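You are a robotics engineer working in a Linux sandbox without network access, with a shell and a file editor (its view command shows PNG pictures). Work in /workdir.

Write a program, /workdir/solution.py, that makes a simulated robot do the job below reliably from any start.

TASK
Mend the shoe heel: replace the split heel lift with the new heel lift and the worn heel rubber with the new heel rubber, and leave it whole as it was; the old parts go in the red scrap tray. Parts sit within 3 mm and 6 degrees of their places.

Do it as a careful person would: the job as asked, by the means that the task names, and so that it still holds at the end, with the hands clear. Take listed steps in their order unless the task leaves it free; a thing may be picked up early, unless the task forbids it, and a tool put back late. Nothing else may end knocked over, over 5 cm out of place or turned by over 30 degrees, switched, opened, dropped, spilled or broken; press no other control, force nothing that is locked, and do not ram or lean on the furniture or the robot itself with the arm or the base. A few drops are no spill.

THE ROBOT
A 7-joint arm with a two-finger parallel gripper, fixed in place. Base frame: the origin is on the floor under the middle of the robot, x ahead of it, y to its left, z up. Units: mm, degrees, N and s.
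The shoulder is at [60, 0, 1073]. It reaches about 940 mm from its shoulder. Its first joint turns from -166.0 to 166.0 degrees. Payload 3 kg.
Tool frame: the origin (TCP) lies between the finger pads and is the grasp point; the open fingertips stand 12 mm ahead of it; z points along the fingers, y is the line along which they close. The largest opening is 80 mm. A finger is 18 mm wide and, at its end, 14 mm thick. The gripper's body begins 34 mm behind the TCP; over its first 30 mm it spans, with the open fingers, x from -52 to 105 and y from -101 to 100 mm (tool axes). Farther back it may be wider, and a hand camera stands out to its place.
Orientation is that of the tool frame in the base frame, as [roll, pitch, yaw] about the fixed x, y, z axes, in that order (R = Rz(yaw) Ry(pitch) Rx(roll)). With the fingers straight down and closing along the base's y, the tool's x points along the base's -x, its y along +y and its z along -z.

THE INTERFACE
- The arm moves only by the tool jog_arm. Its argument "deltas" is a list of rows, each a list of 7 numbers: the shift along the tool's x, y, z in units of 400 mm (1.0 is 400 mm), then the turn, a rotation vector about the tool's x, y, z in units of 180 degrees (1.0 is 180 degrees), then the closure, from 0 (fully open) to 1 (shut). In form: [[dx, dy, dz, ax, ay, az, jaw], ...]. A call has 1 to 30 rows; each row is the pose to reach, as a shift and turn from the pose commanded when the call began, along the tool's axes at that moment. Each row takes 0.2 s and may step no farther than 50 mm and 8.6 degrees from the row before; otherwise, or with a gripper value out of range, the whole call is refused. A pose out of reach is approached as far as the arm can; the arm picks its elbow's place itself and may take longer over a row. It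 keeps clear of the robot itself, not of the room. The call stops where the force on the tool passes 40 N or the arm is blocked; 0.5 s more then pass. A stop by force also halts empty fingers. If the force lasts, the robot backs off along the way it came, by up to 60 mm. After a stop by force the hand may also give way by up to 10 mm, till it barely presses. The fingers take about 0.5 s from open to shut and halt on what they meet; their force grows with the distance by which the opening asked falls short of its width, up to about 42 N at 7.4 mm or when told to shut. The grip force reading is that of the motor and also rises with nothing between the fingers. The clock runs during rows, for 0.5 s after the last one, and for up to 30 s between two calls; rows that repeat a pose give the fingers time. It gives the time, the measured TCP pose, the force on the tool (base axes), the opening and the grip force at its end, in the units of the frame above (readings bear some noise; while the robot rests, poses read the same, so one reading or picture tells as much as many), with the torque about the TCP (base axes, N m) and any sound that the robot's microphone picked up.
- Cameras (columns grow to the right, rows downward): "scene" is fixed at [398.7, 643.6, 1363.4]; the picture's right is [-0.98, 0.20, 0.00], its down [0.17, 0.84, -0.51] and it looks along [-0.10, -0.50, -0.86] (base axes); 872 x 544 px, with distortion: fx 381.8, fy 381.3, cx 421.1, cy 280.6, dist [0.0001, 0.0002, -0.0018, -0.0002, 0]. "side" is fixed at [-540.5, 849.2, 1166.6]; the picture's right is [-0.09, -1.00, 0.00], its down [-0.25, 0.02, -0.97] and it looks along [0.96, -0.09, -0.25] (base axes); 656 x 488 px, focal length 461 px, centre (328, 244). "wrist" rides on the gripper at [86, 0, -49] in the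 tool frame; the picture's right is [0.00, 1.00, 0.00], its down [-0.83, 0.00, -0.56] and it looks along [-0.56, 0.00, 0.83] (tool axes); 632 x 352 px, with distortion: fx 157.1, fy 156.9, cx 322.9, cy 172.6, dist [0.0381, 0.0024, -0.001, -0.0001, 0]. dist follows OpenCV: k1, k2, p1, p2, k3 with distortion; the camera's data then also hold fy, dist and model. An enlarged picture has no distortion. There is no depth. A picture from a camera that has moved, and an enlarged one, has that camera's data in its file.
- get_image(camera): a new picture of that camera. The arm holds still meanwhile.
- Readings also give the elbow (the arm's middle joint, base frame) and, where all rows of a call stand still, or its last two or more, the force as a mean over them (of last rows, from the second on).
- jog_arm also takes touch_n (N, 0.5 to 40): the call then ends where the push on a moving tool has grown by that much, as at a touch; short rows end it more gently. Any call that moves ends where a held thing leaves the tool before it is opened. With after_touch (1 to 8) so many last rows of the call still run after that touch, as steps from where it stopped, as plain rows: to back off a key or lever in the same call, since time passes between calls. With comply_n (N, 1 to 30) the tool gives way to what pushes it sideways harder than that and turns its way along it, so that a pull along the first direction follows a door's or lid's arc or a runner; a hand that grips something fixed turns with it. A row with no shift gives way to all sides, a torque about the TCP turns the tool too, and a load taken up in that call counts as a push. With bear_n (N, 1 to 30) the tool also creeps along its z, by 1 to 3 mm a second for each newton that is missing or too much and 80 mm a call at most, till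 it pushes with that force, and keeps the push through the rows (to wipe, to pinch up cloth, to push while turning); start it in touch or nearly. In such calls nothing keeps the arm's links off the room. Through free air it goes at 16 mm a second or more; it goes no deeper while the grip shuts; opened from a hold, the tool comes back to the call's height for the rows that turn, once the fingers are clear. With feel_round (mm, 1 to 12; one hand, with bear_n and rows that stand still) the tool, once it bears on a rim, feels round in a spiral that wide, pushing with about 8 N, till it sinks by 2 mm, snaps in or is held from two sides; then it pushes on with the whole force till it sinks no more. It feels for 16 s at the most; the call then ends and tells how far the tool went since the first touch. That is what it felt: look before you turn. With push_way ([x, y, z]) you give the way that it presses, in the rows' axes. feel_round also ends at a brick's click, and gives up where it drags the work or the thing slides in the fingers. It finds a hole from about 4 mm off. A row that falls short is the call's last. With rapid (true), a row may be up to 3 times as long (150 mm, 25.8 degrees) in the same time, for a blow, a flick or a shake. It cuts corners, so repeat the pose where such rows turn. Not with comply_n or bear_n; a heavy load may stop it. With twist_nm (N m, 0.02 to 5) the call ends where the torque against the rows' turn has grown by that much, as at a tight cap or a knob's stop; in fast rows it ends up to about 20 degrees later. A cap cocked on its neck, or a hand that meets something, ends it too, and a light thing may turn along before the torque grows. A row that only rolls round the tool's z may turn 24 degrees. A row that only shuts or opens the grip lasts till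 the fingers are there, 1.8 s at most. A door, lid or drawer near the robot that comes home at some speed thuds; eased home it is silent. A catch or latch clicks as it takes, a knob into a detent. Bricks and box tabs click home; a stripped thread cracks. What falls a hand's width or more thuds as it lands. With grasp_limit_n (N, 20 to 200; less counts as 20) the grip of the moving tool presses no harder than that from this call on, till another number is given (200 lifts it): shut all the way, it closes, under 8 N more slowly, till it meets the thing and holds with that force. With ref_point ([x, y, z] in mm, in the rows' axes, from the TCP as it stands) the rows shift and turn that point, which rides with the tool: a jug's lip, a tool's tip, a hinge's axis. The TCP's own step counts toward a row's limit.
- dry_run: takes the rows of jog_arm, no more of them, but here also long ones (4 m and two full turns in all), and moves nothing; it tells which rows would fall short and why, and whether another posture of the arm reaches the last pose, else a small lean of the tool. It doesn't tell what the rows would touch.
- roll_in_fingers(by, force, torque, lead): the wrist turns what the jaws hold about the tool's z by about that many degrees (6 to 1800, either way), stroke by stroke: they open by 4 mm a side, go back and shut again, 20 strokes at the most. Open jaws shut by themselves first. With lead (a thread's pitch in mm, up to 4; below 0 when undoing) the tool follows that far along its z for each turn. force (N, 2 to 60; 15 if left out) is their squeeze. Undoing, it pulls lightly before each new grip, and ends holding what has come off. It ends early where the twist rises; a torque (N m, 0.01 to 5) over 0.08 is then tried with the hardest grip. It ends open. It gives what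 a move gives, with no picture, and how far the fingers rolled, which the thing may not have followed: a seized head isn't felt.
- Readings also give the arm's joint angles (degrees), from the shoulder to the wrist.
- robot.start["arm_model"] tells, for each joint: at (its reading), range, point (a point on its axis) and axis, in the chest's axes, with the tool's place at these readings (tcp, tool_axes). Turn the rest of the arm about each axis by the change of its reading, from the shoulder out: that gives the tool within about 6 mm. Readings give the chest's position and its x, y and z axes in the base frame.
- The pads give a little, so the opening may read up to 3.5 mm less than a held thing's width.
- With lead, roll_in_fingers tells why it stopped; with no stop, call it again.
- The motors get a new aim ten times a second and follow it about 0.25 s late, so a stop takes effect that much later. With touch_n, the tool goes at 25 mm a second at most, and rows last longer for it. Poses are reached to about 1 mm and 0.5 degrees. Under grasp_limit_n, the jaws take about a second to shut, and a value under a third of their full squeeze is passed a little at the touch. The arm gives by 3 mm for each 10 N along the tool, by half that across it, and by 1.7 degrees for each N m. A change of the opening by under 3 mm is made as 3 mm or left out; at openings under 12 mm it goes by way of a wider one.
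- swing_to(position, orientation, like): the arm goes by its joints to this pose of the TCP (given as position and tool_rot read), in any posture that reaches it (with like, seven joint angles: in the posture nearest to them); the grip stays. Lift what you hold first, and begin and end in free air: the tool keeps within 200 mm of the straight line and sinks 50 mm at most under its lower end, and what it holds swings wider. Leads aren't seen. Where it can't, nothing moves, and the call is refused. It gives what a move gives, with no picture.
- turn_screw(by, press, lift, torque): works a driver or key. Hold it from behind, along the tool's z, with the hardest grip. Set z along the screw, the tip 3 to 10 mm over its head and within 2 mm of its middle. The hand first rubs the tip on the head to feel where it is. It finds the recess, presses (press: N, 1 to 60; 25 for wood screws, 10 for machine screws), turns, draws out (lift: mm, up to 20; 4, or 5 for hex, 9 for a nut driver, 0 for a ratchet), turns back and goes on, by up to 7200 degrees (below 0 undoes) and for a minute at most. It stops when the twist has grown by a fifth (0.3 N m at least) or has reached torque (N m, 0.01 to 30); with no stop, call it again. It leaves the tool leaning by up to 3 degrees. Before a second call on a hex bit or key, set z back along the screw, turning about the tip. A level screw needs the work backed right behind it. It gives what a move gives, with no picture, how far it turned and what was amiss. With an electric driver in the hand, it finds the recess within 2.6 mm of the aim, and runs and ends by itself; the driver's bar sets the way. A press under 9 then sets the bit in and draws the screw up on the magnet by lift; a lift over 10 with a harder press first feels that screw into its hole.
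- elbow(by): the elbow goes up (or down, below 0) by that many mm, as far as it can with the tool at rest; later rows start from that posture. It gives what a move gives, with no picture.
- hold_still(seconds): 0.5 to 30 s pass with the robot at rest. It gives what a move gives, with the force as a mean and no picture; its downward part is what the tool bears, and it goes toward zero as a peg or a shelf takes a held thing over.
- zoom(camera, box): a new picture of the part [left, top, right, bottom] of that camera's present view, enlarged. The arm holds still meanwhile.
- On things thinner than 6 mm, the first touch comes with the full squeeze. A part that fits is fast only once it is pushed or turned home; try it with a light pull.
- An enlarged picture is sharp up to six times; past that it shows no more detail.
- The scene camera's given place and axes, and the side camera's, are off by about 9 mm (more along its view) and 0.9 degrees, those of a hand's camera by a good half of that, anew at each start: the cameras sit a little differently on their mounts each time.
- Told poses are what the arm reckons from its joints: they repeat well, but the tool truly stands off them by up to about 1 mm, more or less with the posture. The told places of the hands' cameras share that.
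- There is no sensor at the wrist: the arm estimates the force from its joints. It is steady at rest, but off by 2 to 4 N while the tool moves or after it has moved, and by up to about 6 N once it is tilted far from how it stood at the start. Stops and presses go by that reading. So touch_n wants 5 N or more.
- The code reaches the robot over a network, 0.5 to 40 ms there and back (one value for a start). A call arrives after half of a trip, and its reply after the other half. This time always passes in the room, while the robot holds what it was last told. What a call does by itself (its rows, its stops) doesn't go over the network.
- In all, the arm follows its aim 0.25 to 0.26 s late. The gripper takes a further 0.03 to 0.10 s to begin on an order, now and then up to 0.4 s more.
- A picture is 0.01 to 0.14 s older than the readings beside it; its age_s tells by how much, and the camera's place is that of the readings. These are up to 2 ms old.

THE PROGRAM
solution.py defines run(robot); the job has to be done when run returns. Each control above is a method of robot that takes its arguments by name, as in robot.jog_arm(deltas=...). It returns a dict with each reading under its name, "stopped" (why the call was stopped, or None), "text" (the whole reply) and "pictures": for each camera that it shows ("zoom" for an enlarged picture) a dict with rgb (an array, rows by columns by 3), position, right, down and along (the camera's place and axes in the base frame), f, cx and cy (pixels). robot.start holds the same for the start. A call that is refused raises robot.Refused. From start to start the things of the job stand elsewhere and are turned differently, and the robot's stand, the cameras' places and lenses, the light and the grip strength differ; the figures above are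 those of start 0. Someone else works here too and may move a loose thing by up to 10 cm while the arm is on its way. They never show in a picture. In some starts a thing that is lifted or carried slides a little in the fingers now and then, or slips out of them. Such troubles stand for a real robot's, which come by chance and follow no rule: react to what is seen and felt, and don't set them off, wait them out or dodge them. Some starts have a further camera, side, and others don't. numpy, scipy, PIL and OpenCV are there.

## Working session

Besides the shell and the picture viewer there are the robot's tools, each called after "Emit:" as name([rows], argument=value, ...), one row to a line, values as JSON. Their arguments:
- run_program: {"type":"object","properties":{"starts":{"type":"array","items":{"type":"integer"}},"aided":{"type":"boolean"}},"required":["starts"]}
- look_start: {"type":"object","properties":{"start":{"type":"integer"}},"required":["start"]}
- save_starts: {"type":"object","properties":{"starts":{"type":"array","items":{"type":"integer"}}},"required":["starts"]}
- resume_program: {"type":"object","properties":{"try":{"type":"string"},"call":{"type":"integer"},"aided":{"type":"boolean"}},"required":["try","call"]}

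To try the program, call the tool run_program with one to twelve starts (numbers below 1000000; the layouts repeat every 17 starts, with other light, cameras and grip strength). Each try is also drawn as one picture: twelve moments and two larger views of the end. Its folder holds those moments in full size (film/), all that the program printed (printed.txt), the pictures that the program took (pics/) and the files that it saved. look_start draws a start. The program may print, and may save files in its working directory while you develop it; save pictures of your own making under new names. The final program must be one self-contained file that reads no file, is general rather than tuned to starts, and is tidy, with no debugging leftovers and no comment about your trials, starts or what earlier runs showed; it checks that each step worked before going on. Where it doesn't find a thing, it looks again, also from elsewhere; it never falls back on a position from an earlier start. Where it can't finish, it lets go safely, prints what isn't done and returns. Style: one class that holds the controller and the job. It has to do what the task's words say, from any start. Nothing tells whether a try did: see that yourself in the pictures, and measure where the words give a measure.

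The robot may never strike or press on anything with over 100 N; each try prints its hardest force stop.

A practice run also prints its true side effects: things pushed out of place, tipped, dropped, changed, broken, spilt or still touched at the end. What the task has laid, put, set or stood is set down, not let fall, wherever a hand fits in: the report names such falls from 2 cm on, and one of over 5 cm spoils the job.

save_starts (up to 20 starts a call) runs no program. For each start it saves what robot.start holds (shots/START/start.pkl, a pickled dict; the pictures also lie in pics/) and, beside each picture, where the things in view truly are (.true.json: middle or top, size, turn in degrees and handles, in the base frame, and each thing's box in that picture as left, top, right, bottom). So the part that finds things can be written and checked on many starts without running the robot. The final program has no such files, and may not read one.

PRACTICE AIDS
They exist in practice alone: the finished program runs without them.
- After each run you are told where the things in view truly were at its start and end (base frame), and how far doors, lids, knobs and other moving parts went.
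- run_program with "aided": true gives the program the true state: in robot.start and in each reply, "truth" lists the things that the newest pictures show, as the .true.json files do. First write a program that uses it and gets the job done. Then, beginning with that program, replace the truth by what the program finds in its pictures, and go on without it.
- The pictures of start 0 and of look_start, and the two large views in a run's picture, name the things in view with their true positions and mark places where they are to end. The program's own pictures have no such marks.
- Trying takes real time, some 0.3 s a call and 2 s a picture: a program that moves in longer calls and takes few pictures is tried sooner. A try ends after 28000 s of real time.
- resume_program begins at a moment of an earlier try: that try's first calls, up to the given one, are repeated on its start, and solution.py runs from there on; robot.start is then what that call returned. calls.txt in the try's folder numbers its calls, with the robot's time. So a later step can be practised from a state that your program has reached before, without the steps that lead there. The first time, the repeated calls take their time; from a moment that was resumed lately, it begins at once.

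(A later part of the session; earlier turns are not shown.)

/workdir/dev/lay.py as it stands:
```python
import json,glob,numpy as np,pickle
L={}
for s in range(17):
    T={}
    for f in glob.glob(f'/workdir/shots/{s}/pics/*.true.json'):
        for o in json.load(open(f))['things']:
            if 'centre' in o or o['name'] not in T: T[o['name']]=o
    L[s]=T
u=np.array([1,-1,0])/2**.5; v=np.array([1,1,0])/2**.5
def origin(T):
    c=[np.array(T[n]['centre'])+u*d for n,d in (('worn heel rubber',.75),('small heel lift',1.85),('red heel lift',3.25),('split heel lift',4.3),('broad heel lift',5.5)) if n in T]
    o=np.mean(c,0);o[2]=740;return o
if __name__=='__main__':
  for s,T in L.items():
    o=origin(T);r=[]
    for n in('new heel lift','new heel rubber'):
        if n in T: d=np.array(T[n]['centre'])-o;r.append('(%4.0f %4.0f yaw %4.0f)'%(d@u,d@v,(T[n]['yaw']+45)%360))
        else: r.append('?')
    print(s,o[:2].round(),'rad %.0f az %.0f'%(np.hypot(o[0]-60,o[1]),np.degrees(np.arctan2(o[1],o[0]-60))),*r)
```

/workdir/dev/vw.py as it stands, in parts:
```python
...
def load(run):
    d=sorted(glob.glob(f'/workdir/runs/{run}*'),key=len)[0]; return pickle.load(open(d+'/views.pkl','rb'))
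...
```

```bash
cd /workdir/runs && for s in 106; do for n in $(grep -n "!! .*not in the fingers" 016_start$s/log.txt | cut -d: -f1 | awk 'NR==1||$1>p+10{print} {p=$1}'); do sed -n "$((n-16)),$((n+32))p" 016_start$s/log.txt | cut -c1-210; echo ------; done; done; grep -n leaflet 016_start106/log.txt
```

```text
    #67 t114 n11 t=10.0 (-208.6 -25.5 17.9 y0.1 p-3.0 r-0.1) F [0.2, 0.4, 2.8] w 48.6 g 32.0 
    #68 t116 n3 (-208.6 -25.2 16.9 y0.1 p-3.0 r0.4) F [0.1, 0.5, -0.1] w 62.6 g 0.0 
    #69 t117 n7 (-208.2 -24.9 86.4 y0.0 p-2.6 r0.3) F [1.0, 0.6, -0.2] w 62.6 g 0.1 
PARK red heel lift
 PULL_OFF red heel lift
    #70 t120 n8 (-41.9 0.1 165.8 y-0.1 p-0.2 r-0.1) F [-0.5, 0.7, 0.3] w 62.6 g 0.0 
  uppermost v18 [split heel lift red heel lift] -> [red heel lift (0.2 0.2 91.9 y-0.1 p0.1 r0.1)] 0.1s
    #72 t121 n3 (-41.8 0.1 165.2 y-0.1 p0.1 r-0.1) F [0.3, 0.9, 0.2] w 68.9 g 0.0 
    #73 t122 n2 (-1.1 -0.8 165.1 y-0.1 p0.0 r-0.1) F [-0.4, 0.9, 0.5] w 68.9 g 0.2 
    #74 t123 n5 (-0.6 -0.1 120.1 y-0.1 p0.1 r-0.1) F [0.2, 1.2, 0.3] w 68.9 g 0.0 
    #75 t125 n8 t=10.0 (-0.6 0.4 105.2 y-0.1 p0.1 r-0.1) F [0.4, 0.9, -1.0] w 68.9 g 0.1 
    #76 t127 n3 (-0.6 0.4 105.2 y-0.1 p0.1 r-0.1) F [0.7, 1.0, -1.0] w 52.1 g 33.6 
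    #77 t128 n5 (-0.3 0.4 113.9 y-0.1 p0.1 r-0.1) F [0.8, 0.1, -0.6] w 52.1 g 33.3 
    #78 t130 n7 (0.1 0.1 146.3 y-0.1 p0.1 r-0.1) F [0.5, 0.8, -0.2] w 52.1 g 33.3 
 plan_parking  -> (-285.0 -100.0 0.0 y-0.0 p0.0 r0.0) 0.5s
   #79 t134 n18 (-340.6 -98.9 135.1 y-0.3 p-0.2 r-0.0) F [0.4, 0.1, -0.7] w 0.0 g 25.7 heard: thud stopped in row 13: the held thing left the tool
 !! the red heel lift is not in the fingers
BACK_OFF 
   #80 t135 n3 (-340.4 -98.8 134.8 y-0.3 p-0.2 r0.1) F [0.2, 0.5, -0.6] w 66.8 g 0.1 
   #81 t136 n4 (-340.1 -99.0 165.2 y-0.4 p-0.2 r0.1) F [-0.7, 1.5, -1.3] w 66.8 g 0.1 
   #82 t138 n3 (-340.0 -98.9 165.2 y-0.4 p-0.2 r0.1) F [-0.7, 1.7, -1.1] w 79.8 g 0.0 
PARK red heel lift
 FIND_PART red heel lift
    #83 t139 n4 (-395.5 -98.7 189.9 y-0.3 p-0.2 r0.1) F [0.8, -0.1, -1.1] w 79.8 g 0.0 
  spot v19 red heel lift (-340.6 -98.9 0.0 y-0.0 p0.0 r0.0) -> [(-326.6 -95.0 -0.0 y-0.2 p0.0 r0.0) 0.90] 0.8s
 PICK_UP red heel lift
  plan_grasp red heel lift (-326.6 -95.0 -0.0 y-0.2 p0.0 r0.0) -> [(-327.2 -95.0 13.2 y-0.2 p0.0 r-0.0) 70.80] 0.1s
    #85 t141 n3 (-395.5 -98.7 190.0 y0.1 p-0.2 r0.1) F [0.9, 0.5, -1.2] w 70.7 g 0.0 
    #86 t143 n6 (-327.3 -94.8 84.1 y-0.3 p0.2 r0.0) F [-0.2, 1.9, -0.3] w 70.7 g 0.1 
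  spot v20 red heel lift (-326.6 -95.0 -0.0 y-0.2 p0.0 r0.0) -> [(-326.1 -94.3 0.0 y-0.4 p-0.0 r-0.1) 1.00] 0.1s
    #88 t146 n12 t=10.0 (-326.7 -94.1 25.6 y-0.3 p0.2 r0.0) F [0.8, 0.8, 0.2] w 70.7 g 0.1 
    #89 t148 n7 t=10.0 (-326.6 -93.8 13.2 y-0.3 p-0.3 r-0.0) F [-0.3, 0.7, 0.5] w 70.7 g 0.0 
    #90 t149 n3 (-326.6 -93.8 13.1 y-0.3 p-0.3 r-0.0) F [0.1, 0.8, 0.6] w 52.1 g 33.4 
    #91 t151 n6 (-326.4 -94.6 55.2 y-0.8 p0.2 r-0.1) F [0.3, 0.8, -1.7] w 52.1 g 32.9 
  CHECK_LOAD 
   fit v21 red heel lift (-325.8 -95.0 42.2 y-0.9 p0.3 r0.0) -> [(-325.9 -94.2 42.0 y-0.9 p0.1 r-0.1) 0.93] 0.0s
   spot v21 red heel lift (-325.8 -95.0 42.2 y-0.9 p0.3 r0.0) -> [(-325.9 -94.2 42.0 y-0.9 p0.1 r-0.1) 0.93] 0.2s
   load [-0.2, 0.3, 0.2, -0.2, -0.1, -0.2]
 plan_parking  -> (-285.0 -100.0 0.0 y-0.0 p0.0 r0.0) 0.4s
   #93 t153 n3 (-340.5 -100.3 85.1 y-0.3 p0.1 r-0.1) F [0.6, 0.4, -1.1] w 52.1 g 33.1 
 SET_DOWN (-285.0 -100.0 0.0 y-0.0 p0.0 r0.0) 14
    #95 t154 n4 (-285.2 -100.2 55.4 y0.3 p-0.3 r-0.1) F [-0.3, 0.7, 0.6] w 52.1 g 32.8 
  CHECK_LOAD 
   fit v23 red heel lift (-285.0 -99.8 41.8 y0.1 p-0.3 r-0.1) -> [(-285.0 -99.8 41.8 y0.1 p-0.3 r-0.1) 0.93] 0.0s
   spot v23 red heel lift (-285.0 -99.8 41.8 y0.1 p-0.3 r-0.1) -> [(-285.0 -99.8 41.8 y0.2 p-0.3 r-0.1) 0.93] 0.2s
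   load [-0.2, 0.3, 0.2, -0.2, -0.2, -0.2]
    #97 t155 n1 (-285.3 -100.1 55.5 y0.3 p-0.3 r-0.1) F [-0.4, 0.7, 0.5] w 52.1 g 33.0 
    #98 t157 n6 t=10.0 (-285.9 -100.1 27.4 y0.2 p-0.3 r-0.2) F [-0.3, 0.4, -0.1] w 52.1 g 33.2 
    #99 t160 n11 t=10.0 (-285.5 -100.1 13.1 y0.3 p-0.3 r-0.0) F [0.9, 0.2, 2.6] w 52.1 g 32.8 
------
    #125 t211 n11 (-42.4 -0.6 164.7 y0.2 p0.1 r0.2) F [0.6, 1.1, -0.1] w 60.9 g 0.0 
  fit_edges v28 pin_edges (0.0 0.0 0.0 y-0.0 p0.0 r0.0) -> [(-0.0 0.2 -0.0 y-0.0 p0.0 r-0.0) 0.89] 0.0s
  PICK_UP new heel lift
   plan_grasp new heel lift (-121.0 -99.4 0.0 y-5.9 p-0.1 r0.0) -> [(-122.6 -99.3 13.2 y-5.9 p-0.1 r-0.0) 73.80] 0.1s
     #127 t213 n3 (-42.3 -0.5 164.7 y0.2 p0.1 r0.2) F [0.6, 1.1, -0.2] w 73.8 g 0.0 
     #128 t215 n7 (-122.0 -99.7 82.8 y-5.9 p0.2 r0.1) F [1.2, 1.2, -0.6] w 73.8 g 0.1 
   spot v29 new heel lift (-121.0 -99.4 0.0 y-5.9 p-0.1 r0.0) -> [(-117.4 -98.1 0.0 y-4.0 p-0.3 r-0.0) 1.00] 0.1s
     #130 t218 n12 t=10.0 (-119.2 -98.2 25.0 y-4.3 p-0.3 r0.1) F [0.6, 0.5, 0.1] w 73.8 g 0.0 
     #131 t219 n6 t=10.0 (-118.9 -98.3 13.6 y-3.8 p-0.3 r0.2) F [1.1, 0.1, 0.2] w 73.8 g 0.1 
     #132 t221 n3 (-118.9 -98.2 13.6 y-3.8 p-0.3 r0.2) F [1.0, 0.4, 0.5] w 54.9 g 33.2 
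     #133 t222 n6 (-119.1 -98.2 55.2 y-3.8 p-0.3 r0.2) F [-0.2, 1.3, -0.4] w 54.9 g 32.7 
   CHECK_LOAD 
    fit v30 new heel lift (-117.5 -97.9 41.6 y-4.0 p-0.4 r-0.0) -> [(-117.5 -97.9 41.1 y-3.6 p-0.2 r-0.6) 0.99] 0.0s
    spot v30 new heel lift (-117.5 -97.9 41.6 y-4.0 p-0.4 r-0.0) -> [(-117.5 -97.9 41.1 y-3.6 p-0.2 r-0.6) 0.99] 0.2s
    load [-0.0, 0.3, -0.6, -0.4, -0.2, 0.1]
    #135 t226 n13 (-0.8 -0.8 154.7 y-0.4 p-0.2 r-0.5) F [0.1, 0.6, -1.8] w 0.0 g 23.0 stopped in row 13: the held thing left the tool
  !! the new heel lift is not in the fingers
 !! the new heel lift is not in the fingers
BACK_OFF 
   #136 t227 n3 (-1.1 -0.9 154.8 y-0.4 p-0.2 r-0.5) F [0.3, 0.9, -1.3] w 70.0 g 0.0 
   #137 t228 n2 (-0.6 -0.7 165.2 y-0.4 p-0.2 r-0.5) F [0.3, 0.9, 0.2] w 70.0 g 0.0 
   #138 t229 n3 (-0.6 -0.7 165.2 y-0.4 p-0.2 r-0.5) F [0.2, 0.8, 0.2] w 80.1 g 0.0 
REFIT new heel lift
 PUT_ON new heel lift
    #139 t230 n4 (-41.9 0.4 165.1 y0.1 p0.2 r0.1) F [0.0, -0.1, 0.1] w 80.1 g 0.1 
  fit_edges v31 pin_edges (0.0 0.0 0.0 y-0.0 p0.0 r0.0) -> [(-0.1 0.1 0.0 y-0.0 p-0.0 r0.0) 0.88] 0.0s
  FIND_PART new heel lift
   FIND_ON_SHOE new heel lift
      #141 t232 n3 (-41.9 0.5 165.2 y0.1 p0.2 r0.1) F [0.0, 0.0, 0.2] w 80.1 g 0.0 
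    uppermost v32 [new heel lift broad heel lift] -> [broad heel lift (-0.0 -0.5 76.4 y0.3 p-0.5 r-0.2)] 0.1s
      #143 t233 n4 (0.2 -0.6 209.9 y0.1 p-0.3 r-0.0) F [0.9, 0.1, -0.1] w 80.1 g 0.0 
    spot v33 new heel lift (80.0 0.0 0.0 y-0.0 p0.0 r0.0) -> [(56.3 0.7 87.0 y-91.5 p-7.6 r7.5) 0.32] 0.9s
     #145 t235 n4 (-55.2 -0.5 189.9 y0.1 p-0.2 r-0.0) F [0.3, 0.3, 0.4] w 80.1 g 0.1 
   spot v34 new heel lift (-0.8 -0.8 0.0 y-0.0 p0.0 r0.0) -> [(0.8 74.5 -0.0 y2.3 p-0.0 r-0.1) 0.76] 0.9s
   spot v34 new heel rubber (-103.0 11.0 -0.0 y-64.7 p0.0 r-0.0) -> [(-102.4 10.1 -0.0 y-64.4 p0.0 r0.0) 0.91] 0.3s
  PICK_UP new heel lift
   plan_grasp new heel lift (0.8 74.5 -0.0 y2.3 p-0.0 r-0.1) -> None 0.2s
   DRAG_OUT new heel lift
      #147 t239 n9 (-38.1 35.5 150.5 y44.9 p0.2 r-0.1) F [-0.8, 0.8, 0.1] w 80.1 g 0.0 
    spot v35 new heel lift (0.8 74.5 -0.0 y2.3 p-0.0 r-0.1) -> [(1.1 74.7 0.0 y2.4 p-0.0 r-0.1) 0.98] 0.1s
    plan_drag new heel lift (1.1 74.7 0.0 y2.4 p-0.0 r-0.1) 5 -> None 1.7s
    plan_drag new heel lift (1.1 74.7 0.0 y2.4 p-0.0 r-0.1) 2 -> None 1.5s
    plan_drag new heel lift (1.1 74.7 0.0 y2.4 p-0.0 r-0.1) 2 -> None 1.3s
    !! the hand cannot get at the new heel lift
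   !! the hand cannot get at the new heel lift
  !! the hand cannot get at the new heel lift
 !! the hand cannot get at the new heel lift
BACK_OFF 
   #149 t244 n3 (-38.2 35.5 150.5 y44.9 p0.2 r-0.1) F [-0.8, 0.9, 0.1] w 80.1 g 0.1 
------
30: matches v8 leaflet [[215.0, -10.0], [21 -> [[1.00 (-28.0 112.0 0.0 y4.0 p0.0 r0.0)] [0.97 (-36.0 112.0 0.0 y4.0 p0.0 r0.0)] [0.95 (-20.0 112.0 0.0 y4.0 p0.0 r0.0)]] 0.6s
31: matches v9 leaflet [[215.0, -10.0], [21 -> [[1.01 (-22.0 112.0 0.0 y4.0 p0.0 r0.0)] [0.98 (-32.0 112.0 0.0 y4.0 p0.0 r0.0)] [0.95 (-40.0 112.0 0.0 y3.0 p0.0 r0.0)]] 0.5s
32: matches v10 leaflet [[215.0, -10.0], [21 -> [[0.95 (-16.0 116.0 0.0 y3.0 p0.0 r0.0)] [0.93 (-6.0 116.0 0.0 y3.0 p0.0 r0.0)] [0.91 (-24.0 114.0 0.0 y3.0 p0.0 r0.0)]] 0.5s
```

```bash
cd /workdir/runs && for s in 109; do n=$(grep -n "not in the fingers" 016_start$s/log.txt | head -1 | cut -d: -f1); sed -n "$((n-22)),$((n+35))p" 016_start$s/log.txt | cut -c1-210; done
```

```text
    #112 t207 n9 (251.2 -36.2 190.0 y-0.1 p-0.4 r-0.0) F [-1.0, -1.7, -0.1] w 60.7 g 0.2 
  matches v24 tray [[55.0, -85.0], [55. -> [[1.52 (305.6 -36.0 28.0 y0.0 p0.0 r0.0)] [1.17 (305.6 -20.0 28.0 y0.0 p0.0 r0.0)] [0.99 (317.6 -28.0 28.0 y-5.0 p0.0 r0.0)]] 0.1s
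  matches v24 tray [[55.0, -85.0], [55. -> [[1.50 (305.6 -36.0 28.0 y0.0 p0.0 r0.0)] [1.33 (305.6 -31.2 28.0 y0.0 p0.0 r0.0)] [1.25 (309.2 -33.6 28.0 y1.0 p0.0 r0.0)]] 0.1s
 spot v24 split heel lift (305.6 -36.0 4.0 y0.0 p0.0 r0.0) -> [(305.1 -2.7 4.0 y45.3 p-0.0 r-0.0) 0.79] 0.4s
REFIT new heel lift
 PUT_ON new heel lift
    #114 t210 n11 (-41.6 -0.5 165.6 y-0.1 p-0.4 r-0.0) F [-1.9, -1.1, -0.6] w 60.7 g 0.0 
  fit_edges v25 pin_edges (0.0 0.0 0.0 y0.0 p0.0 r0.0) -> [(-0.3 0.0 -0.0 y-0.0 p0.0 r0.0) 0.90] 0.0s
  PICK_UP new heel lift
   plan_grasp new heel lift (-279.3 -107.4 0.0 y-73.9 p0.0 r-0.0) -> [(-279.8 -105.9 13.2 y-73.9 p0.0 r0.0) 73.80] 0.1s
     #116 t212 n3 (-41.7 -0.6 165.6 y-0.1 p0.0 r-0.3) F [-0.8, -0.9, 0.1] w 73.9 g 0.1 
     #117 t215 n12 (-279.3 -106.2 83.5 y-74.0 p0.1 r0.0) F [-0.7, -1.3, -0.5] w 73.9 g 0.0 
   spot v26 new heel lift (-279.3 -107.4 0.0 y-73.9 p0.0 r-0.0) -> [(-279.7 -106.6 -0.1 y-73.9 p0.1 r-0.0) 1.00] 0.0s
     #119 t218 n12 t=10.0 (-280.0 -105.1 25.9 y-73.9 p0.0 r-0.1) F [-0.4, -1.3, -1.0] w 73.9 g 0.1 
     #120 t220 n7 t=10.0 (-280.0 -104.7 13.5 y-73.9 p0.1 r-0.1) F [-0.7, -0.8, -0.3] w 73.9 g 0.1 
     #121 t221 n3 (-280.0 -104.7 13.4 y-73.9 p0.1 r-0.1) F [-0.6, -0.7, -0.2] w 55.1 g 34.1 
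     #122 t223 n6 (-279.8 -105.3 55.1 y-73.9 p0.1 r0.0) F [-1.3, -0.6, -0.3] w 55.1 g 34.0 
   CHECK_LOAD 
    fit v27 new heel lift (-279.9 -107.4 41.7 y-73.9 p0.1 r-0.2) -> [(-279.6 -106.7 41.5 y-74.0 p0.1 r-0.0) 0.94] 0.0s
    spot v27 new heel lift (-279.9 -107.4 41.7 y-73.9 p0.1 r-0.2) -> [(-279.6 -106.7 41.5 y-73.9 p0.1 r-0.0) 0.94] 0.1s
    load [-0.2, 0.2, -0.3, 0.0, -0.0, -0.1]
    #124 t227 n18 (-2.4 -1.2 154.4 y0.8 p-0.3 r0.5) F [-2.5, -2.6, 1.0] w 7.3 g 33.9 stopped in row 17: the held thing left the tool
  !! the new heel lift is not in the fingers
 !! the new heel lift is not in the fingers
BACK_OFF 
   #125 t229 n3 (-2.8 -0.4 153.9 y0.5 p-0.1 r0.0) F [-0.1, -1.4, -0.2] w 70.0 g 0.0 
   #126 t230 n2 (-2.9 -0.7 165.4 y0.5 p-0.5 r0.3) F [-0.4, -2.4, -1.0] w 70.0 g 0.0 
   #127 t231 n3 (-2.9 -0.7 165.4 y0.5 p-0.5 r0.3) F [-0.3, -2.6, -0.7] w 79.9 g 0.2 
REFIT new heel lift
 PUT_ON new heel lift
    #128 t232 n4 (-42.0 0.1 164.6 y-0.1 p0.1 r-0.1) F [-0.1, -0.6, 0.4] w 79.9 g 0.1 
  fit_edges v28 pin_edges (0.0 0.0 0.0 y0.0 p0.0 r0.0) -> [(-0.1 0.0 -0.0 y-0.0 p0.0 r0.0) 0.74] 0.0s
  FIND_PART new heel lift
   FIND_ON_SHOE new heel lift
      #130 t234 n3 (-42.0 0.1 164.8 y-0.0 p0.1 r-0.1) F [0.0, -0.4, 0.5] w 79.9 g 0.0 
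    uppermost v29 [new heel lift broad heel lift] -> [broad heel lift (0.3 0.0 76.2 y0.0 p-0.3 r0.0)] 0.2s
      #132 t235 n4 (0.1 0.3 210.0 y-0.1 p0.1 r-0.1) F [0.0, -0.1, -0.8] w 79.9 g 0.1 
    spot v30 new heel lift (80.0 0.0 0.0 y0.0 p0.0 r0.0) -> [(-44.2 -23.8 101.4 y94.9 p-5.2 r5.5) 0.25] 1.0s
     #134 t237 n4 (-57.3 -1.2 190.2 y-0.1 p0.1 r-0.1) F [-0.2, -0.2, -1.4] w 79.9 g 0.0 
   spot v31 new heel lift (-2.4 -1.2 0.0 y-0.0 p0.0 r0.0) -> [(53.3 16.5 0.0 y-173.0 p0.0 r-0.0) 0.18] 1.2s
     #136 t241 n9 (-78.8 30.9 189.8 y45.3 p0.0 r0.1) F [0.2, -1.8, -0.2] w 79.9 g 0.0 
   spot v32 new heel lift (-40.0 70.0 0.0 y-0.0 p0.0 r0.0) -> [(-44.0 -88.8 0.0 y-19.8 p0.0 r-0.0) 0.40] 1.1s
     #138 t244 n9 (4.9 -99.9 189.9 y-0.0 p-0.2 r-0.1) F [-0.7, -1.1, -0.8] w 79.9 g 0.0 
   spot v33 new heel lift (60.0 -100.0 0.0 y-0.0 p0.0 r0.0) -> [(-63.5 54.5 8.0 y-77.6 p-0.0 r-0.0) 0.35] 1.3s
     #140 t248 n8 (-164.8 -50.1 189.9 y-0.0 p-0.2 r-0.1) F [-0.8, -1.8, -0.1] w 79.9 g 0.1 
   spot v34 new heel lift (-110.0 -50.0 0.0 y-0.0 p0.0 r0.0) -> [(-205.8 -38.7 8.0 y-0.4 p0.0 r0.0) 0.00] 0.9s
     #142 t251 n10 (75.5 70.2 189.6 y-0.0 p-0.2 r-0.1) F [-1.2, -1.4, 0.0] w 79.9 g 0.1 
   spot v35 new heel lift (130.0 70.0 0.0 y-0.0 p0.0 r0.0) -> [(3.0 -116.8 -0.0 y-90.1 p-0.0 r0.0) 0.05] 0.8s
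     #144 t254 n8 (165.5 -89.7 190.1 y-0.0 p-0.1 r-0.1) F [-0.9, -1.9, -0.8] w 79.9 g 0.1 
   spot v36 new heel lift (220.0 -90.0 0.0 y-0.0 p0.0 r0.0) -> [(264.1 34.3 0.0 y-40.1 p-0.0 r-0.0) 0.00] 0.9s
     #146 t257 n6 (284.9 -19.8 189.9 y-0.0 p-0.1 r0.0) F [-0.6, -0.3, -0.3] w 79.9 g 0.1 
   spot v37 new heel lift (340.0 -20.0 0.0 y-0.0 p0.0 r0.0) -> [(306.5 -3.5 8.0 y45.1 p0.0 r-0.0) 0.00] 0.8s
   !! the new heel lift is not in sight
  !! the new heel lift is not in sight
 !! the new heel lift is not in sight
BACK_OFF 
   #148 t259 n3 (284.7 -19.7 189.9 y-0.0 p-0.1 r0.0) F [-0.6, -0.2, -0.4] w 79.9 g 0.0 
   #149 t260 n2 (285.0 -20.0 200.9 y-0.0 p-0.1 r0.0) F [-1.5, -1.2, -1.1] w 79.9 g 0.1 
```

```bash
cd /workdir/dev && cat vw.py; python3 vw.py 016_start102 31,33 1 2; cp /workdir/v/a.png /workdir/v/a102.png; python3 vw.py 016_start106 34,35 1 2; cp /workdir/v/a.png /workdir/v/a106.png; python3 vw.py 016_start109 29,30,31,32 1 2; cp /workdir/v/a.png /workdir/v/a109.png
```

```text
import sys,pickle,glob
exec(open('/workdir/dev/final.py').read())
def load(run):
    d=sorted(glob.glob(f'/workdir/runs/{run}*'),key=len)[0]; return pickle.load(open(d+'/views.pkl','rb'))
def draw(v,gain=1.0,marks=True,fits=None):
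    im=np.clip(255*(v['raw'][:,:,::-1]/255.)**(1/gain),0,255).astype(np.uint8).copy()
    if not marks: return im
    fits=v.get('fits',[]) if fits is None else fits
    best={}
    for f in fits:
        if f[0] not in best or f[2]>best[f[0]][2]: best[f[0]]=f
    y=14
    cv2.putText(im,'v%d'%v['id'],(2,y),0,0.5,(0,255,255),1)
    for name,P,score,mount,pinned,_ in best.values():
        M=inv(v['tool']@mount)@P
        pts,_=part_edges(name,pinned,inv(M)[:3,3],norm(M[:3,3])/v['f'])
        for q in project(v,apply(M,pts)): cv2.circle(im,(int(q[0]*16),int(q[1]*16)),12,(0,255,0),-1,cv2.LINE_AA,4)
        y+=16;cv2.putText(im,'%s %.2f'%(name,score),(2,y),0,0.45,(0,255,255),1)
    for corners,P,score,mount in v.get('polys',[]):
        q=project(v,apply(inv(v['tool']@mount)@P,np.insert(np.asarray(corners,float),2,0,axis=1)))
        cv2.polylines(im,[np.clip(q,-3000,3000).astype(np.int32)],True,(255,255,0),1)
    return im
def sheet(ims,cols=3,size=440,out='/workdir/v/a.png'):
    res=[]
    for i in ims:
        s=size/max(i.shape[:2]);j=cv2.resize(i,None,fx=s,fy=s,interpolation=cv2.INTER_AREA if s<1 else cv2.INTER_CUBIC);res.append(j)
    H=max(j.shape[0] for j in res)
    res=[cv2.copyMakeBorder(j,0,H-j.shape[0],0,size-j.shape[1],0) for j in res]
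    cols=min(cols,len(res))
    while len(res)%cols: res.append(res[0]*0)
    cv2.imwrite(out,np.vstack([np.hstack(res[i:i+cols]) for i in range(0,len(res),cols)]))
if __name__=='__main__':
    V=load(sys.argv[1]);ids=[int(a) for a in sys.argv[2].split(',')]
    gain=float(sys.argv[3]) if len(sys.argv)>3 else 1;cols=int(sys.argv[4]) if len(sys.argv)>4 else 3
    sheet([draw(V[i],gain) for i in ids],cols,1320//cols)
```

View /workdir/v/a102.png

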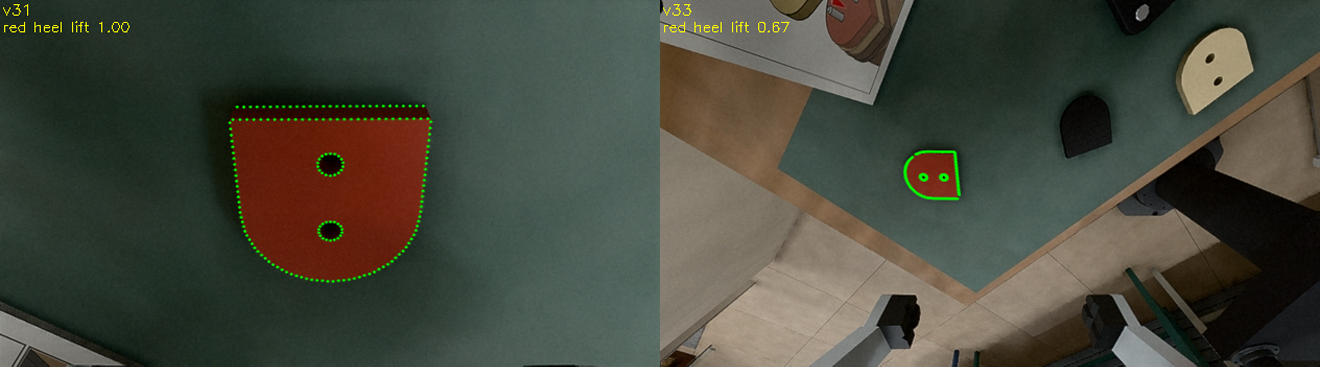

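View /workdir/v/a106.png

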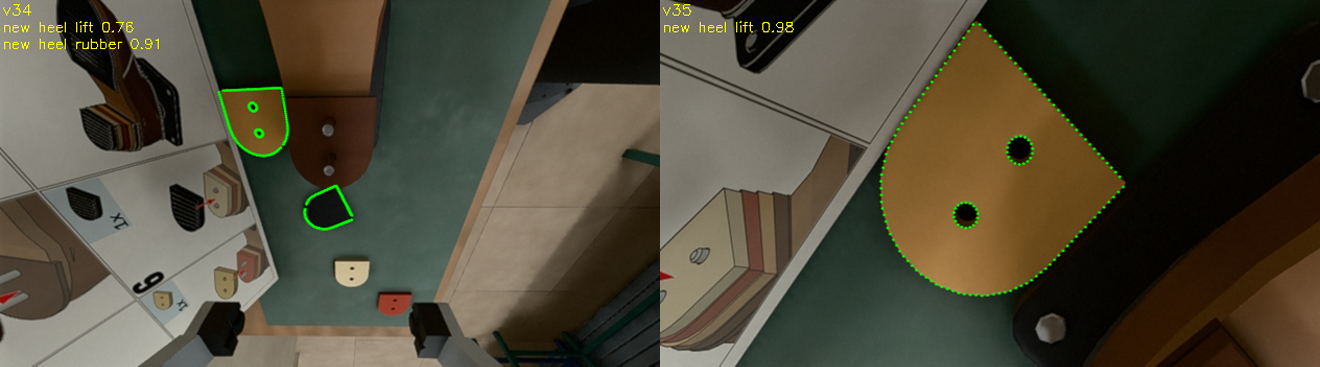

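View /workdir/v/a109.png

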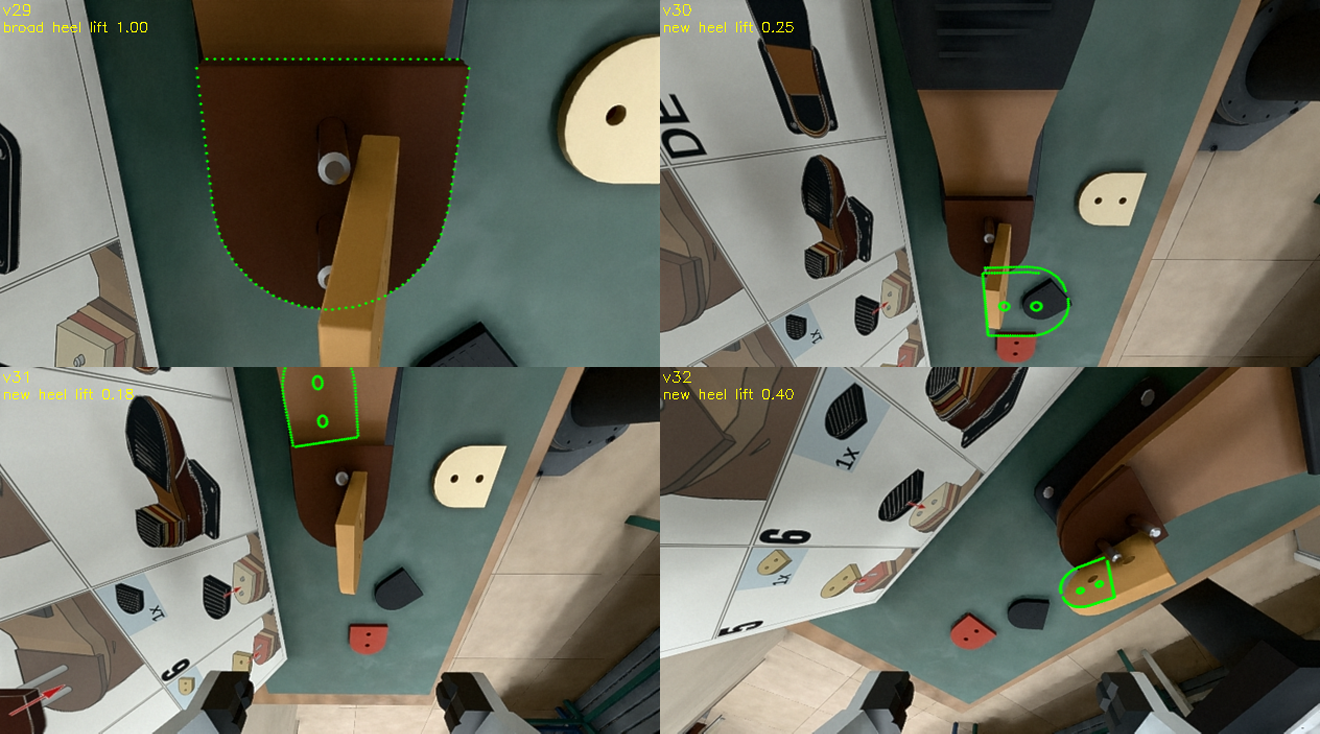

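```bash
cd /workdir/runs && python3 - <<'EOF'
import glob,re
tot=0
for d in sorted(glob.glob('0*')):
    try: L=open(d+'/log.txt').read().split('\n')
    except Exception: continue
    tot+=1
    for i,l in enumerate(L):
        if 'left the tool' in l and 'FUZZ' not in l:
            steps=[x.strip() for x in L[:i] if re.match(r'^(SCRAP|PARK|REFIT|MAKE_HANDY)',x)]
            nxt=[x for x in L[i:i+60] if re.search(r'(plan_grasp|uppermost)',x)]
            pg=[x for x in nxt if 'plan_grasp' in x]
            print(d[:13].ljust(13),steps[-1][:22].ljust(22) if steps else '',re.search(r'\(.*?\)',l).group(0)[:22],'| lands',(re.search(r'\(.*?\)',pg[0]).group(0) if pg else '-'))
print(tot)
EOF
```

```text
008_start14   REFIT red heel lift    (-60.0 -102.1 84.4 y-8 | lands (-60.0 -102.1 0.0 y45.0 p0.0 r0.0)
008_start5    PARK red heel lift     (-191.6 -10.4 63.6 y0. | lands (-133.2 76.5 -4.1 y153.3 p-0.1 r0.2)
010_start14   REFIT new heel rubber  (-45.5 -2.5 162.9 y0.3 | lands (-74.1 -29.7 0.0 y-4.7 p-0.0 r0.0)
010_start9    PARK red heel lift     (-44.1 -102.8 29.0 y-8 | lands (-43.9 -97.3 -0.0 y-90.2 p0.0 r0.0)
011_start9    PARK red heel lift     (-67.8 -100.7 100.5 y- | lands (-73.3 -98.4 -0.0 y-46.0 p0.0 r0.0)
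012_start12   REFIT red heel lift    (-153.1 -52.7 122.2 y0 | lands (-187.3 -78.9 -0.0 y-13.8 p0.0 r0.0)
013_start12   REFIT red heel lift    (-269.5 -54.3 135.8 y0 | lands (-272.3 -52.2 -0.0 y2.3 p0.0 r-0.0)
014_start40   SCRAP worn heel rubber (2.6 -88.4 146.6 y-66. | lands (-21.0 -59.6 0.0 y146.7 p0.0 r0.0)
014_start40   REFIT small heel lift  (-120.8 -40.7 154.9 y0 | lands (-164.3 -55.2 -0.0 y9.1 p0.0 r-0.0)
015_start40   PARK red heel lift     (-325.1 -69.0 86.2 y-0 | lands (-324.2 -68.9 -0.0 y-0.2 p0.0 r0.0)
015_start40   PARK red heel lift     (-324.2 -68.8 45.2 y-0 | lands (-323.4 -68.4 -0.0 y-0.3 p-0.0 r0.0)
015_start50   MAKE_HANDY new heel ru (-34.5 -118.0 55.6 y26 | lands (-30.7 -120.6 0.0 y25.8 p0.0 r0.0)
016_start106  PARK red heel lift     (-340.6 -98.9 135.1 y- | lands (-326.6 -95.0 -0.0 y-0.2 p0.0 r0.0)
016_start106  REFIT new heel lift    (-0.8 -0.8 154.7 y-0.4 | lands (0.8 74.5 -0.0 y2.3 p-0.0 r-0.1)
016_start108  SCRAP worn heel rubber (200.4 -120.3 62.2 y-8 | lands (163.0 -118.4 -0.0 y-90.1 p0.0 r-0.0)
016_start108  SCRAP split heel lift  (199.8 -120.6 61.9 y-9 | lands (152.9 -108.6 -0.0 y-91.4 p-0.0 r0.0)
016_start109  REFIT new heel lift    (-2.4 -1.2 154.4 y0.8  | lands -
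016_start110  REFIT new heel rubber  (-122.4 -77.8 85.1 y64 | lands (-127.7 -69.4 -0.0 y-50.5 p-0.0 r-0.0)
51
```

```bash
cd /workdir/dev && ls && wc -l final.py ../solution.py && cat t19.py | head -60; python3 - <<'EOF'
import pickle,glob,numpy as np
for d in sorted(glob.glob('/workdir/shots/*/start.pkl'),key=lambda s:int(s.split('/')[-2]))[:17]:
    s=pickle.load(open(d,'rb'))
    print(d.split('/')[-2],np.round(np.add(s['chest position'],s['arm_model']['point'][1])),s['position'])
EOF
```

```text
base.py
build.sh
cal.pkl
cal1.py
cal2.py
col.py
collect.py
colplot.py
cols.pkl
e1.py
e2.py
e3.py
e30.py
e4.py
ed.py
final.py
judge.py
lay.py
lf.pkl
meas.py
o0.txt
o1.txt
off.py
sheet.py
src
src_before_tidy
t1.py
t10.py
t11.py
t12.py
t13.py
t14.py
t15.py
t16.py
t17.py
t18.py
t19.py
t2.py
t3.py
t4.py
t5.py
t6.py
t7.py
t8.py
t9.py
tints.py
tints2.py
vis0.py
vw.py
wrap.py
x1.npy
x2.pkl
  1270 final.py
  1350 ../solution.py
  2620 total
import sys; sys.argv=['x','0']
exec(open('t12.py').read().split("if __name__")[0])
m,v0=setup(4);m.lying[SMALL]=m.heel@flat(-210,-25);m.stack=[BROAD,SPLIT]
m.lying[RED]=m.heel@flat(-134.5,-41.7,5)@step([0,0,0,8,-8,0]);t=time.time();print(desc(m,RED),time.time()-t)
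for k in (6,7,0,3,12):
  for u,v,y in ((9,-61.5,-72),(-20,-60,147),(-50,-46,141),(40,-66,20),(80,-66,100),(-55,0,30),(-20,62,0)):
    m,v0=setup(k);m.lying.pop(NEW_LIFT)
    m.lying[WORN]=m.heel@flat(u,v,6)@step([0,0,0,12*np.sign(-v) if v else 0,0 if v else -12,0])@flat(yaw=y);t=time.time();print(k,u,v,desc(m,WORN),'%.0fs'%(time.time()-t),end=' | ')
  print()
0 [  60.    0. 1073.] [164.5, 358.7, 1075.8]
1 [  60.    0. 1073.] [200.8, 382.6, 1057.1]
2 [  60.    0. 1073.] [347.8, 438.9, 1093.3]
3 [  60.    0. 1073.] [499.8, 208.1, 1126.7]
4 [  60.   -0. 1073.] [-46.4, 432.4, 1116.6]
5 [  60.   -0. 1073.] [-50.9, 454.6, 1125.1]
6 [  60.   -0. 1073.] [399.6, 274.9, 1037.2]
7 [  60.    0. 1073.] [309.4, 373.2, 1123.2]
8 [  60.    0. 1073.] [306.8, 422.7, 1081.3]
9 [  60.    0. 1073.] [403.2, 280.7, 1050.4]
10 [  60.   -0. 1073.] [405.4, 161.6, 1055.9]
11 [  60.    0. 1073.] [349.1, 267.1, 1134.8]
12 [  60.    0. 1073.] [-70.8, 439.8, 1109.7]
13 [  60.    0. 1073.] [357.8, 374.9, 1101.9]
14 [  60.    0. 1073.] [423.0, 321.4, 1076.7]
15 [  60.   -0. 1073.] [142.6, 377.5, 1057.9]
16 [  60.    0. 1073.] [388.5, 290.6, 1089.4]
```

```bash
cd /workdir/runs && grep -h "^heel" 0{13,14,15,16}*/log.txt | cut -c1-60 | sort | uniq | head -40; cat 016_start109/calls.txt | sed -n 120,128p | cut -c1-200
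```

```text
heel [273.5, 564.91, 739.95] -44.85733479179136 mount [-8.1,
heel [309.23, 600.14, 739.55] -45.00467358708982 mount [-11.
heel [309.96, 599.95, 739.65] -44.93247031458257 mount [-7.2
heel [343.23, 493.95, 739.75] -44.65263908414191 mount [-7.0
heel [343.8, 494.68, 739.85] -44.94542712859419 mount [-1.1,
heel [343.96, 495.11, 740.35] -45.02472143401076 mount [-3.5
heel [343.98, 494.6, 740.05] -45.039016205541294 mount [-0.6
heel [344.24, 494.46, 740.25] -45.43175586534654 mount [-3.5
heel [344.3, 493.88, 739.95] -45.243448498071416 mount [-3.6
heel [379.14, 458.89, 740.15] -44.9439454088708 mount [-12.5
heel [379.15, 600.45, 739.65] -44.88877359852033 mount [1.7,
heel [379.25, 530.16, 740.35] -45.04468586911509 mount [3.8,
heel [379.37, 459.37, 740.15] -44.71266722863565 mount [3.4,
heel [380.05, 529.32, 739.65] -45.02036387966935 mount [1.8,
heel [380.17, 529.4, 739.55] -44.860523224221446 mount [2.1,
heel [414.16, 495.17, 739.95] -44.934870354164744 mount [-1.
heel [414.56, 635.89, 739.85] -44.9575249523186 mount [1.6, 
heel [414.66, 494.07, 740.45] -45.00661303571649 mount [-4.4
heel [414.75, 636.2, 740.55] -44.99691865070983 mount [-10.2
heel [414.82, 635.82, 740.35] -44.87235332213971 mount [-5.1
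heel [414.99, 565.25, 740.15] -45.19577207981275 mount [-4.9
heel [415.21, 565.43, 739.85] -45.05743324918098 mount [4.9,
heel [450.29, 529.81, 739.75] -45.02016312709076 mount [-3.1
heel [450.96, 599.99, 740.75] -45.14527871024712 mount [-2.1
120 219.8 s jog_arm
121 221.2 s jog_arm
122 222.9 s jog_arm
123 222.9 s zoom
124 227.2 s jog_arm
125 228.7 s jog_arm
126 229.7 s jog_arm
127 231.0 s jog_arm
128 232.3 s jog_arm
```

```bash
cd /workdir/dev && cat t12.py; cat t16.py
```

```text
import pickle,time,sys
exec(open('/workdir/dev/final.py').read())
from lay import L,origin
V0={1:108,2:100,3:126,5:136,6:112,7:82,9:136,14:122,15:132}
def setup(k):
    class R: pass
    r=R();r.start=pickle.load(open(f'../shots/{k}/start.pkl','rb'));m=HeelMender(r);T=L[k]
    m.heel=flat(*origin(T),-45);m.tray=m.heel@flat(306,-35);v0=V0.get(k,105)
    m.leaflet=m.heel@step([0,v0,0,-LEAFLET_LEAN,0,0])
    m.free=np.zeros((141,241),bool);x,y=np.meshgrid(*(np.arange(-h,h+1,4) for h in MAP_HALF))
    m.mark_free(True,(x>-365)&(x<405)&(y>-168)&(y<np.where(abs(x)<215,min(132,v0),132))&~((x>-40)&(x<210)&(abs(y)<45))&~((x>251)&(x<361)&(abs(y+35)<85)))
    for n in (NEW_LIFT,NEW_RUBBER):
        o=T[n];m.lying[n]=flat(*o['centre'][:2],740,o['yaw'])@flat((PARTS[n][0]-FRONT)/2);m.mark_free(m.cells_round(m.lying[n],30),False)
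    m.stack=[BROAD,SPLIT,RED,SMALL];return m,v0
def uv(m,P): return np.round((inv(m.heel)@P)[:2,3]).astype(int).tolist()
def desc(m,n):
    P=m.lying[n];g=m.plan_grasp(n,P)
    if g is None:
        d=m.plan_drag(n,P,5,m.obstacles(n)) or m.plan_drag(n,P,2,m.obstacles(n)) or m.plan_drag(n,P,2,m.obstacles(*m.lying))
        if not d: return 'NONE'
        E=d[1]@inv(d[0])@P
        return ('DRAG' if m.plan_grasp(n,E) else 'DRAG?')+'%s/%.0f'%(uv(m,E),np.degrees(np.arcsin(d[0][2,0])))
    Q=inv(P)@g[0];return '%4.0f/%2.0f'%(heading(Q[:,0]),np.degrees(np.arcsin(Q[2,0])))
if __name__=='__main__':
  rng=np.random.default_rng(0)
  for k in range(int(sys.argv[1]),17,2):
    t=time.time();m,v0=setup(k);out=[]
    for n in (SMALL,RED):
        m.held=n;m.load=inv(flat(balance_point(n),0,13.5)@downward(0));m.width=50;m.lying[n]=m.plan_parking();m.held=None;out.append(uv(m,m.lying[n]))
    m.stack=[BROAD];out.append(desc(m,NEW_LIFT));m.stack=[BROAD,NEW_LIFT];out.append(desc(m,NEW_RUBBER));bad=[];nd=nq=0
    for i in range(24):
        n=(NEW_LIFT,NEW_RUBBER,RED,SMALL)[i%4];P0=m.lying[n]
        while 1:
            P=pose(flat(yaw=rng.uniform(0,360))[:3,0]*rng.uniform(50,100))@P0@flat(yaw=rng.uniform(-20,20));u,v=uv(m,P)
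            if -150<v<140 and m.clearance([P],np.insert(rim(outline(n),4)[0],2,3,axis=1),m.obstacles(n))>3: break
        m.stack=[BROAD,NEW_LIFT,RED,SMALL][:(1,4,2,3)[i%4]];m.lying[n]=P;d=desc(m,n);nd+=d.startswith('DRAG');m.lying[n]=P0
        if d=='NONE' or '?' in d: bad.append((uv(m,P),d))
    print(k,'v0 %.0f'%v0,*out,'drags',nd,bad,'%.0fs'%(time.time()-t),flush=True)
import sys; sys.argv=['x','0']
src=open('t12.py').read().split("if __name__")[0]; exec(src)
for k in range(17):
    m,v0=setup(k)
    o=[k,v0,'lift',uv(m,m.lying[NEW_LIFT]),round(heading((inv(m.heel)@m.lying[NEW_LIFT])[:,0])),'rub',uv(m,m.lying[NEW_RUBBER]),round(heading((inv(m.heel)@m.lying[NEW_RUBBER])[:,0]))]
    for n in (SMALL,RED):
        m.held=n;m.load=inv(flat(balance_point(n),0,13.5)@downward(0));m.width=50;m.lying[n]=m.plan_parking();m.held=None
    m.stack=[BROAD];o.append(desc(m,NEW_LIFT));m.stack=[BROAD,NEW_LIFT];m.mark_free(m.cells_round(m.lying.pop(NEW_LIFT),45),True);o.append(desc(m,NEW_RUBBER))
    print(*o,flush=True)
```

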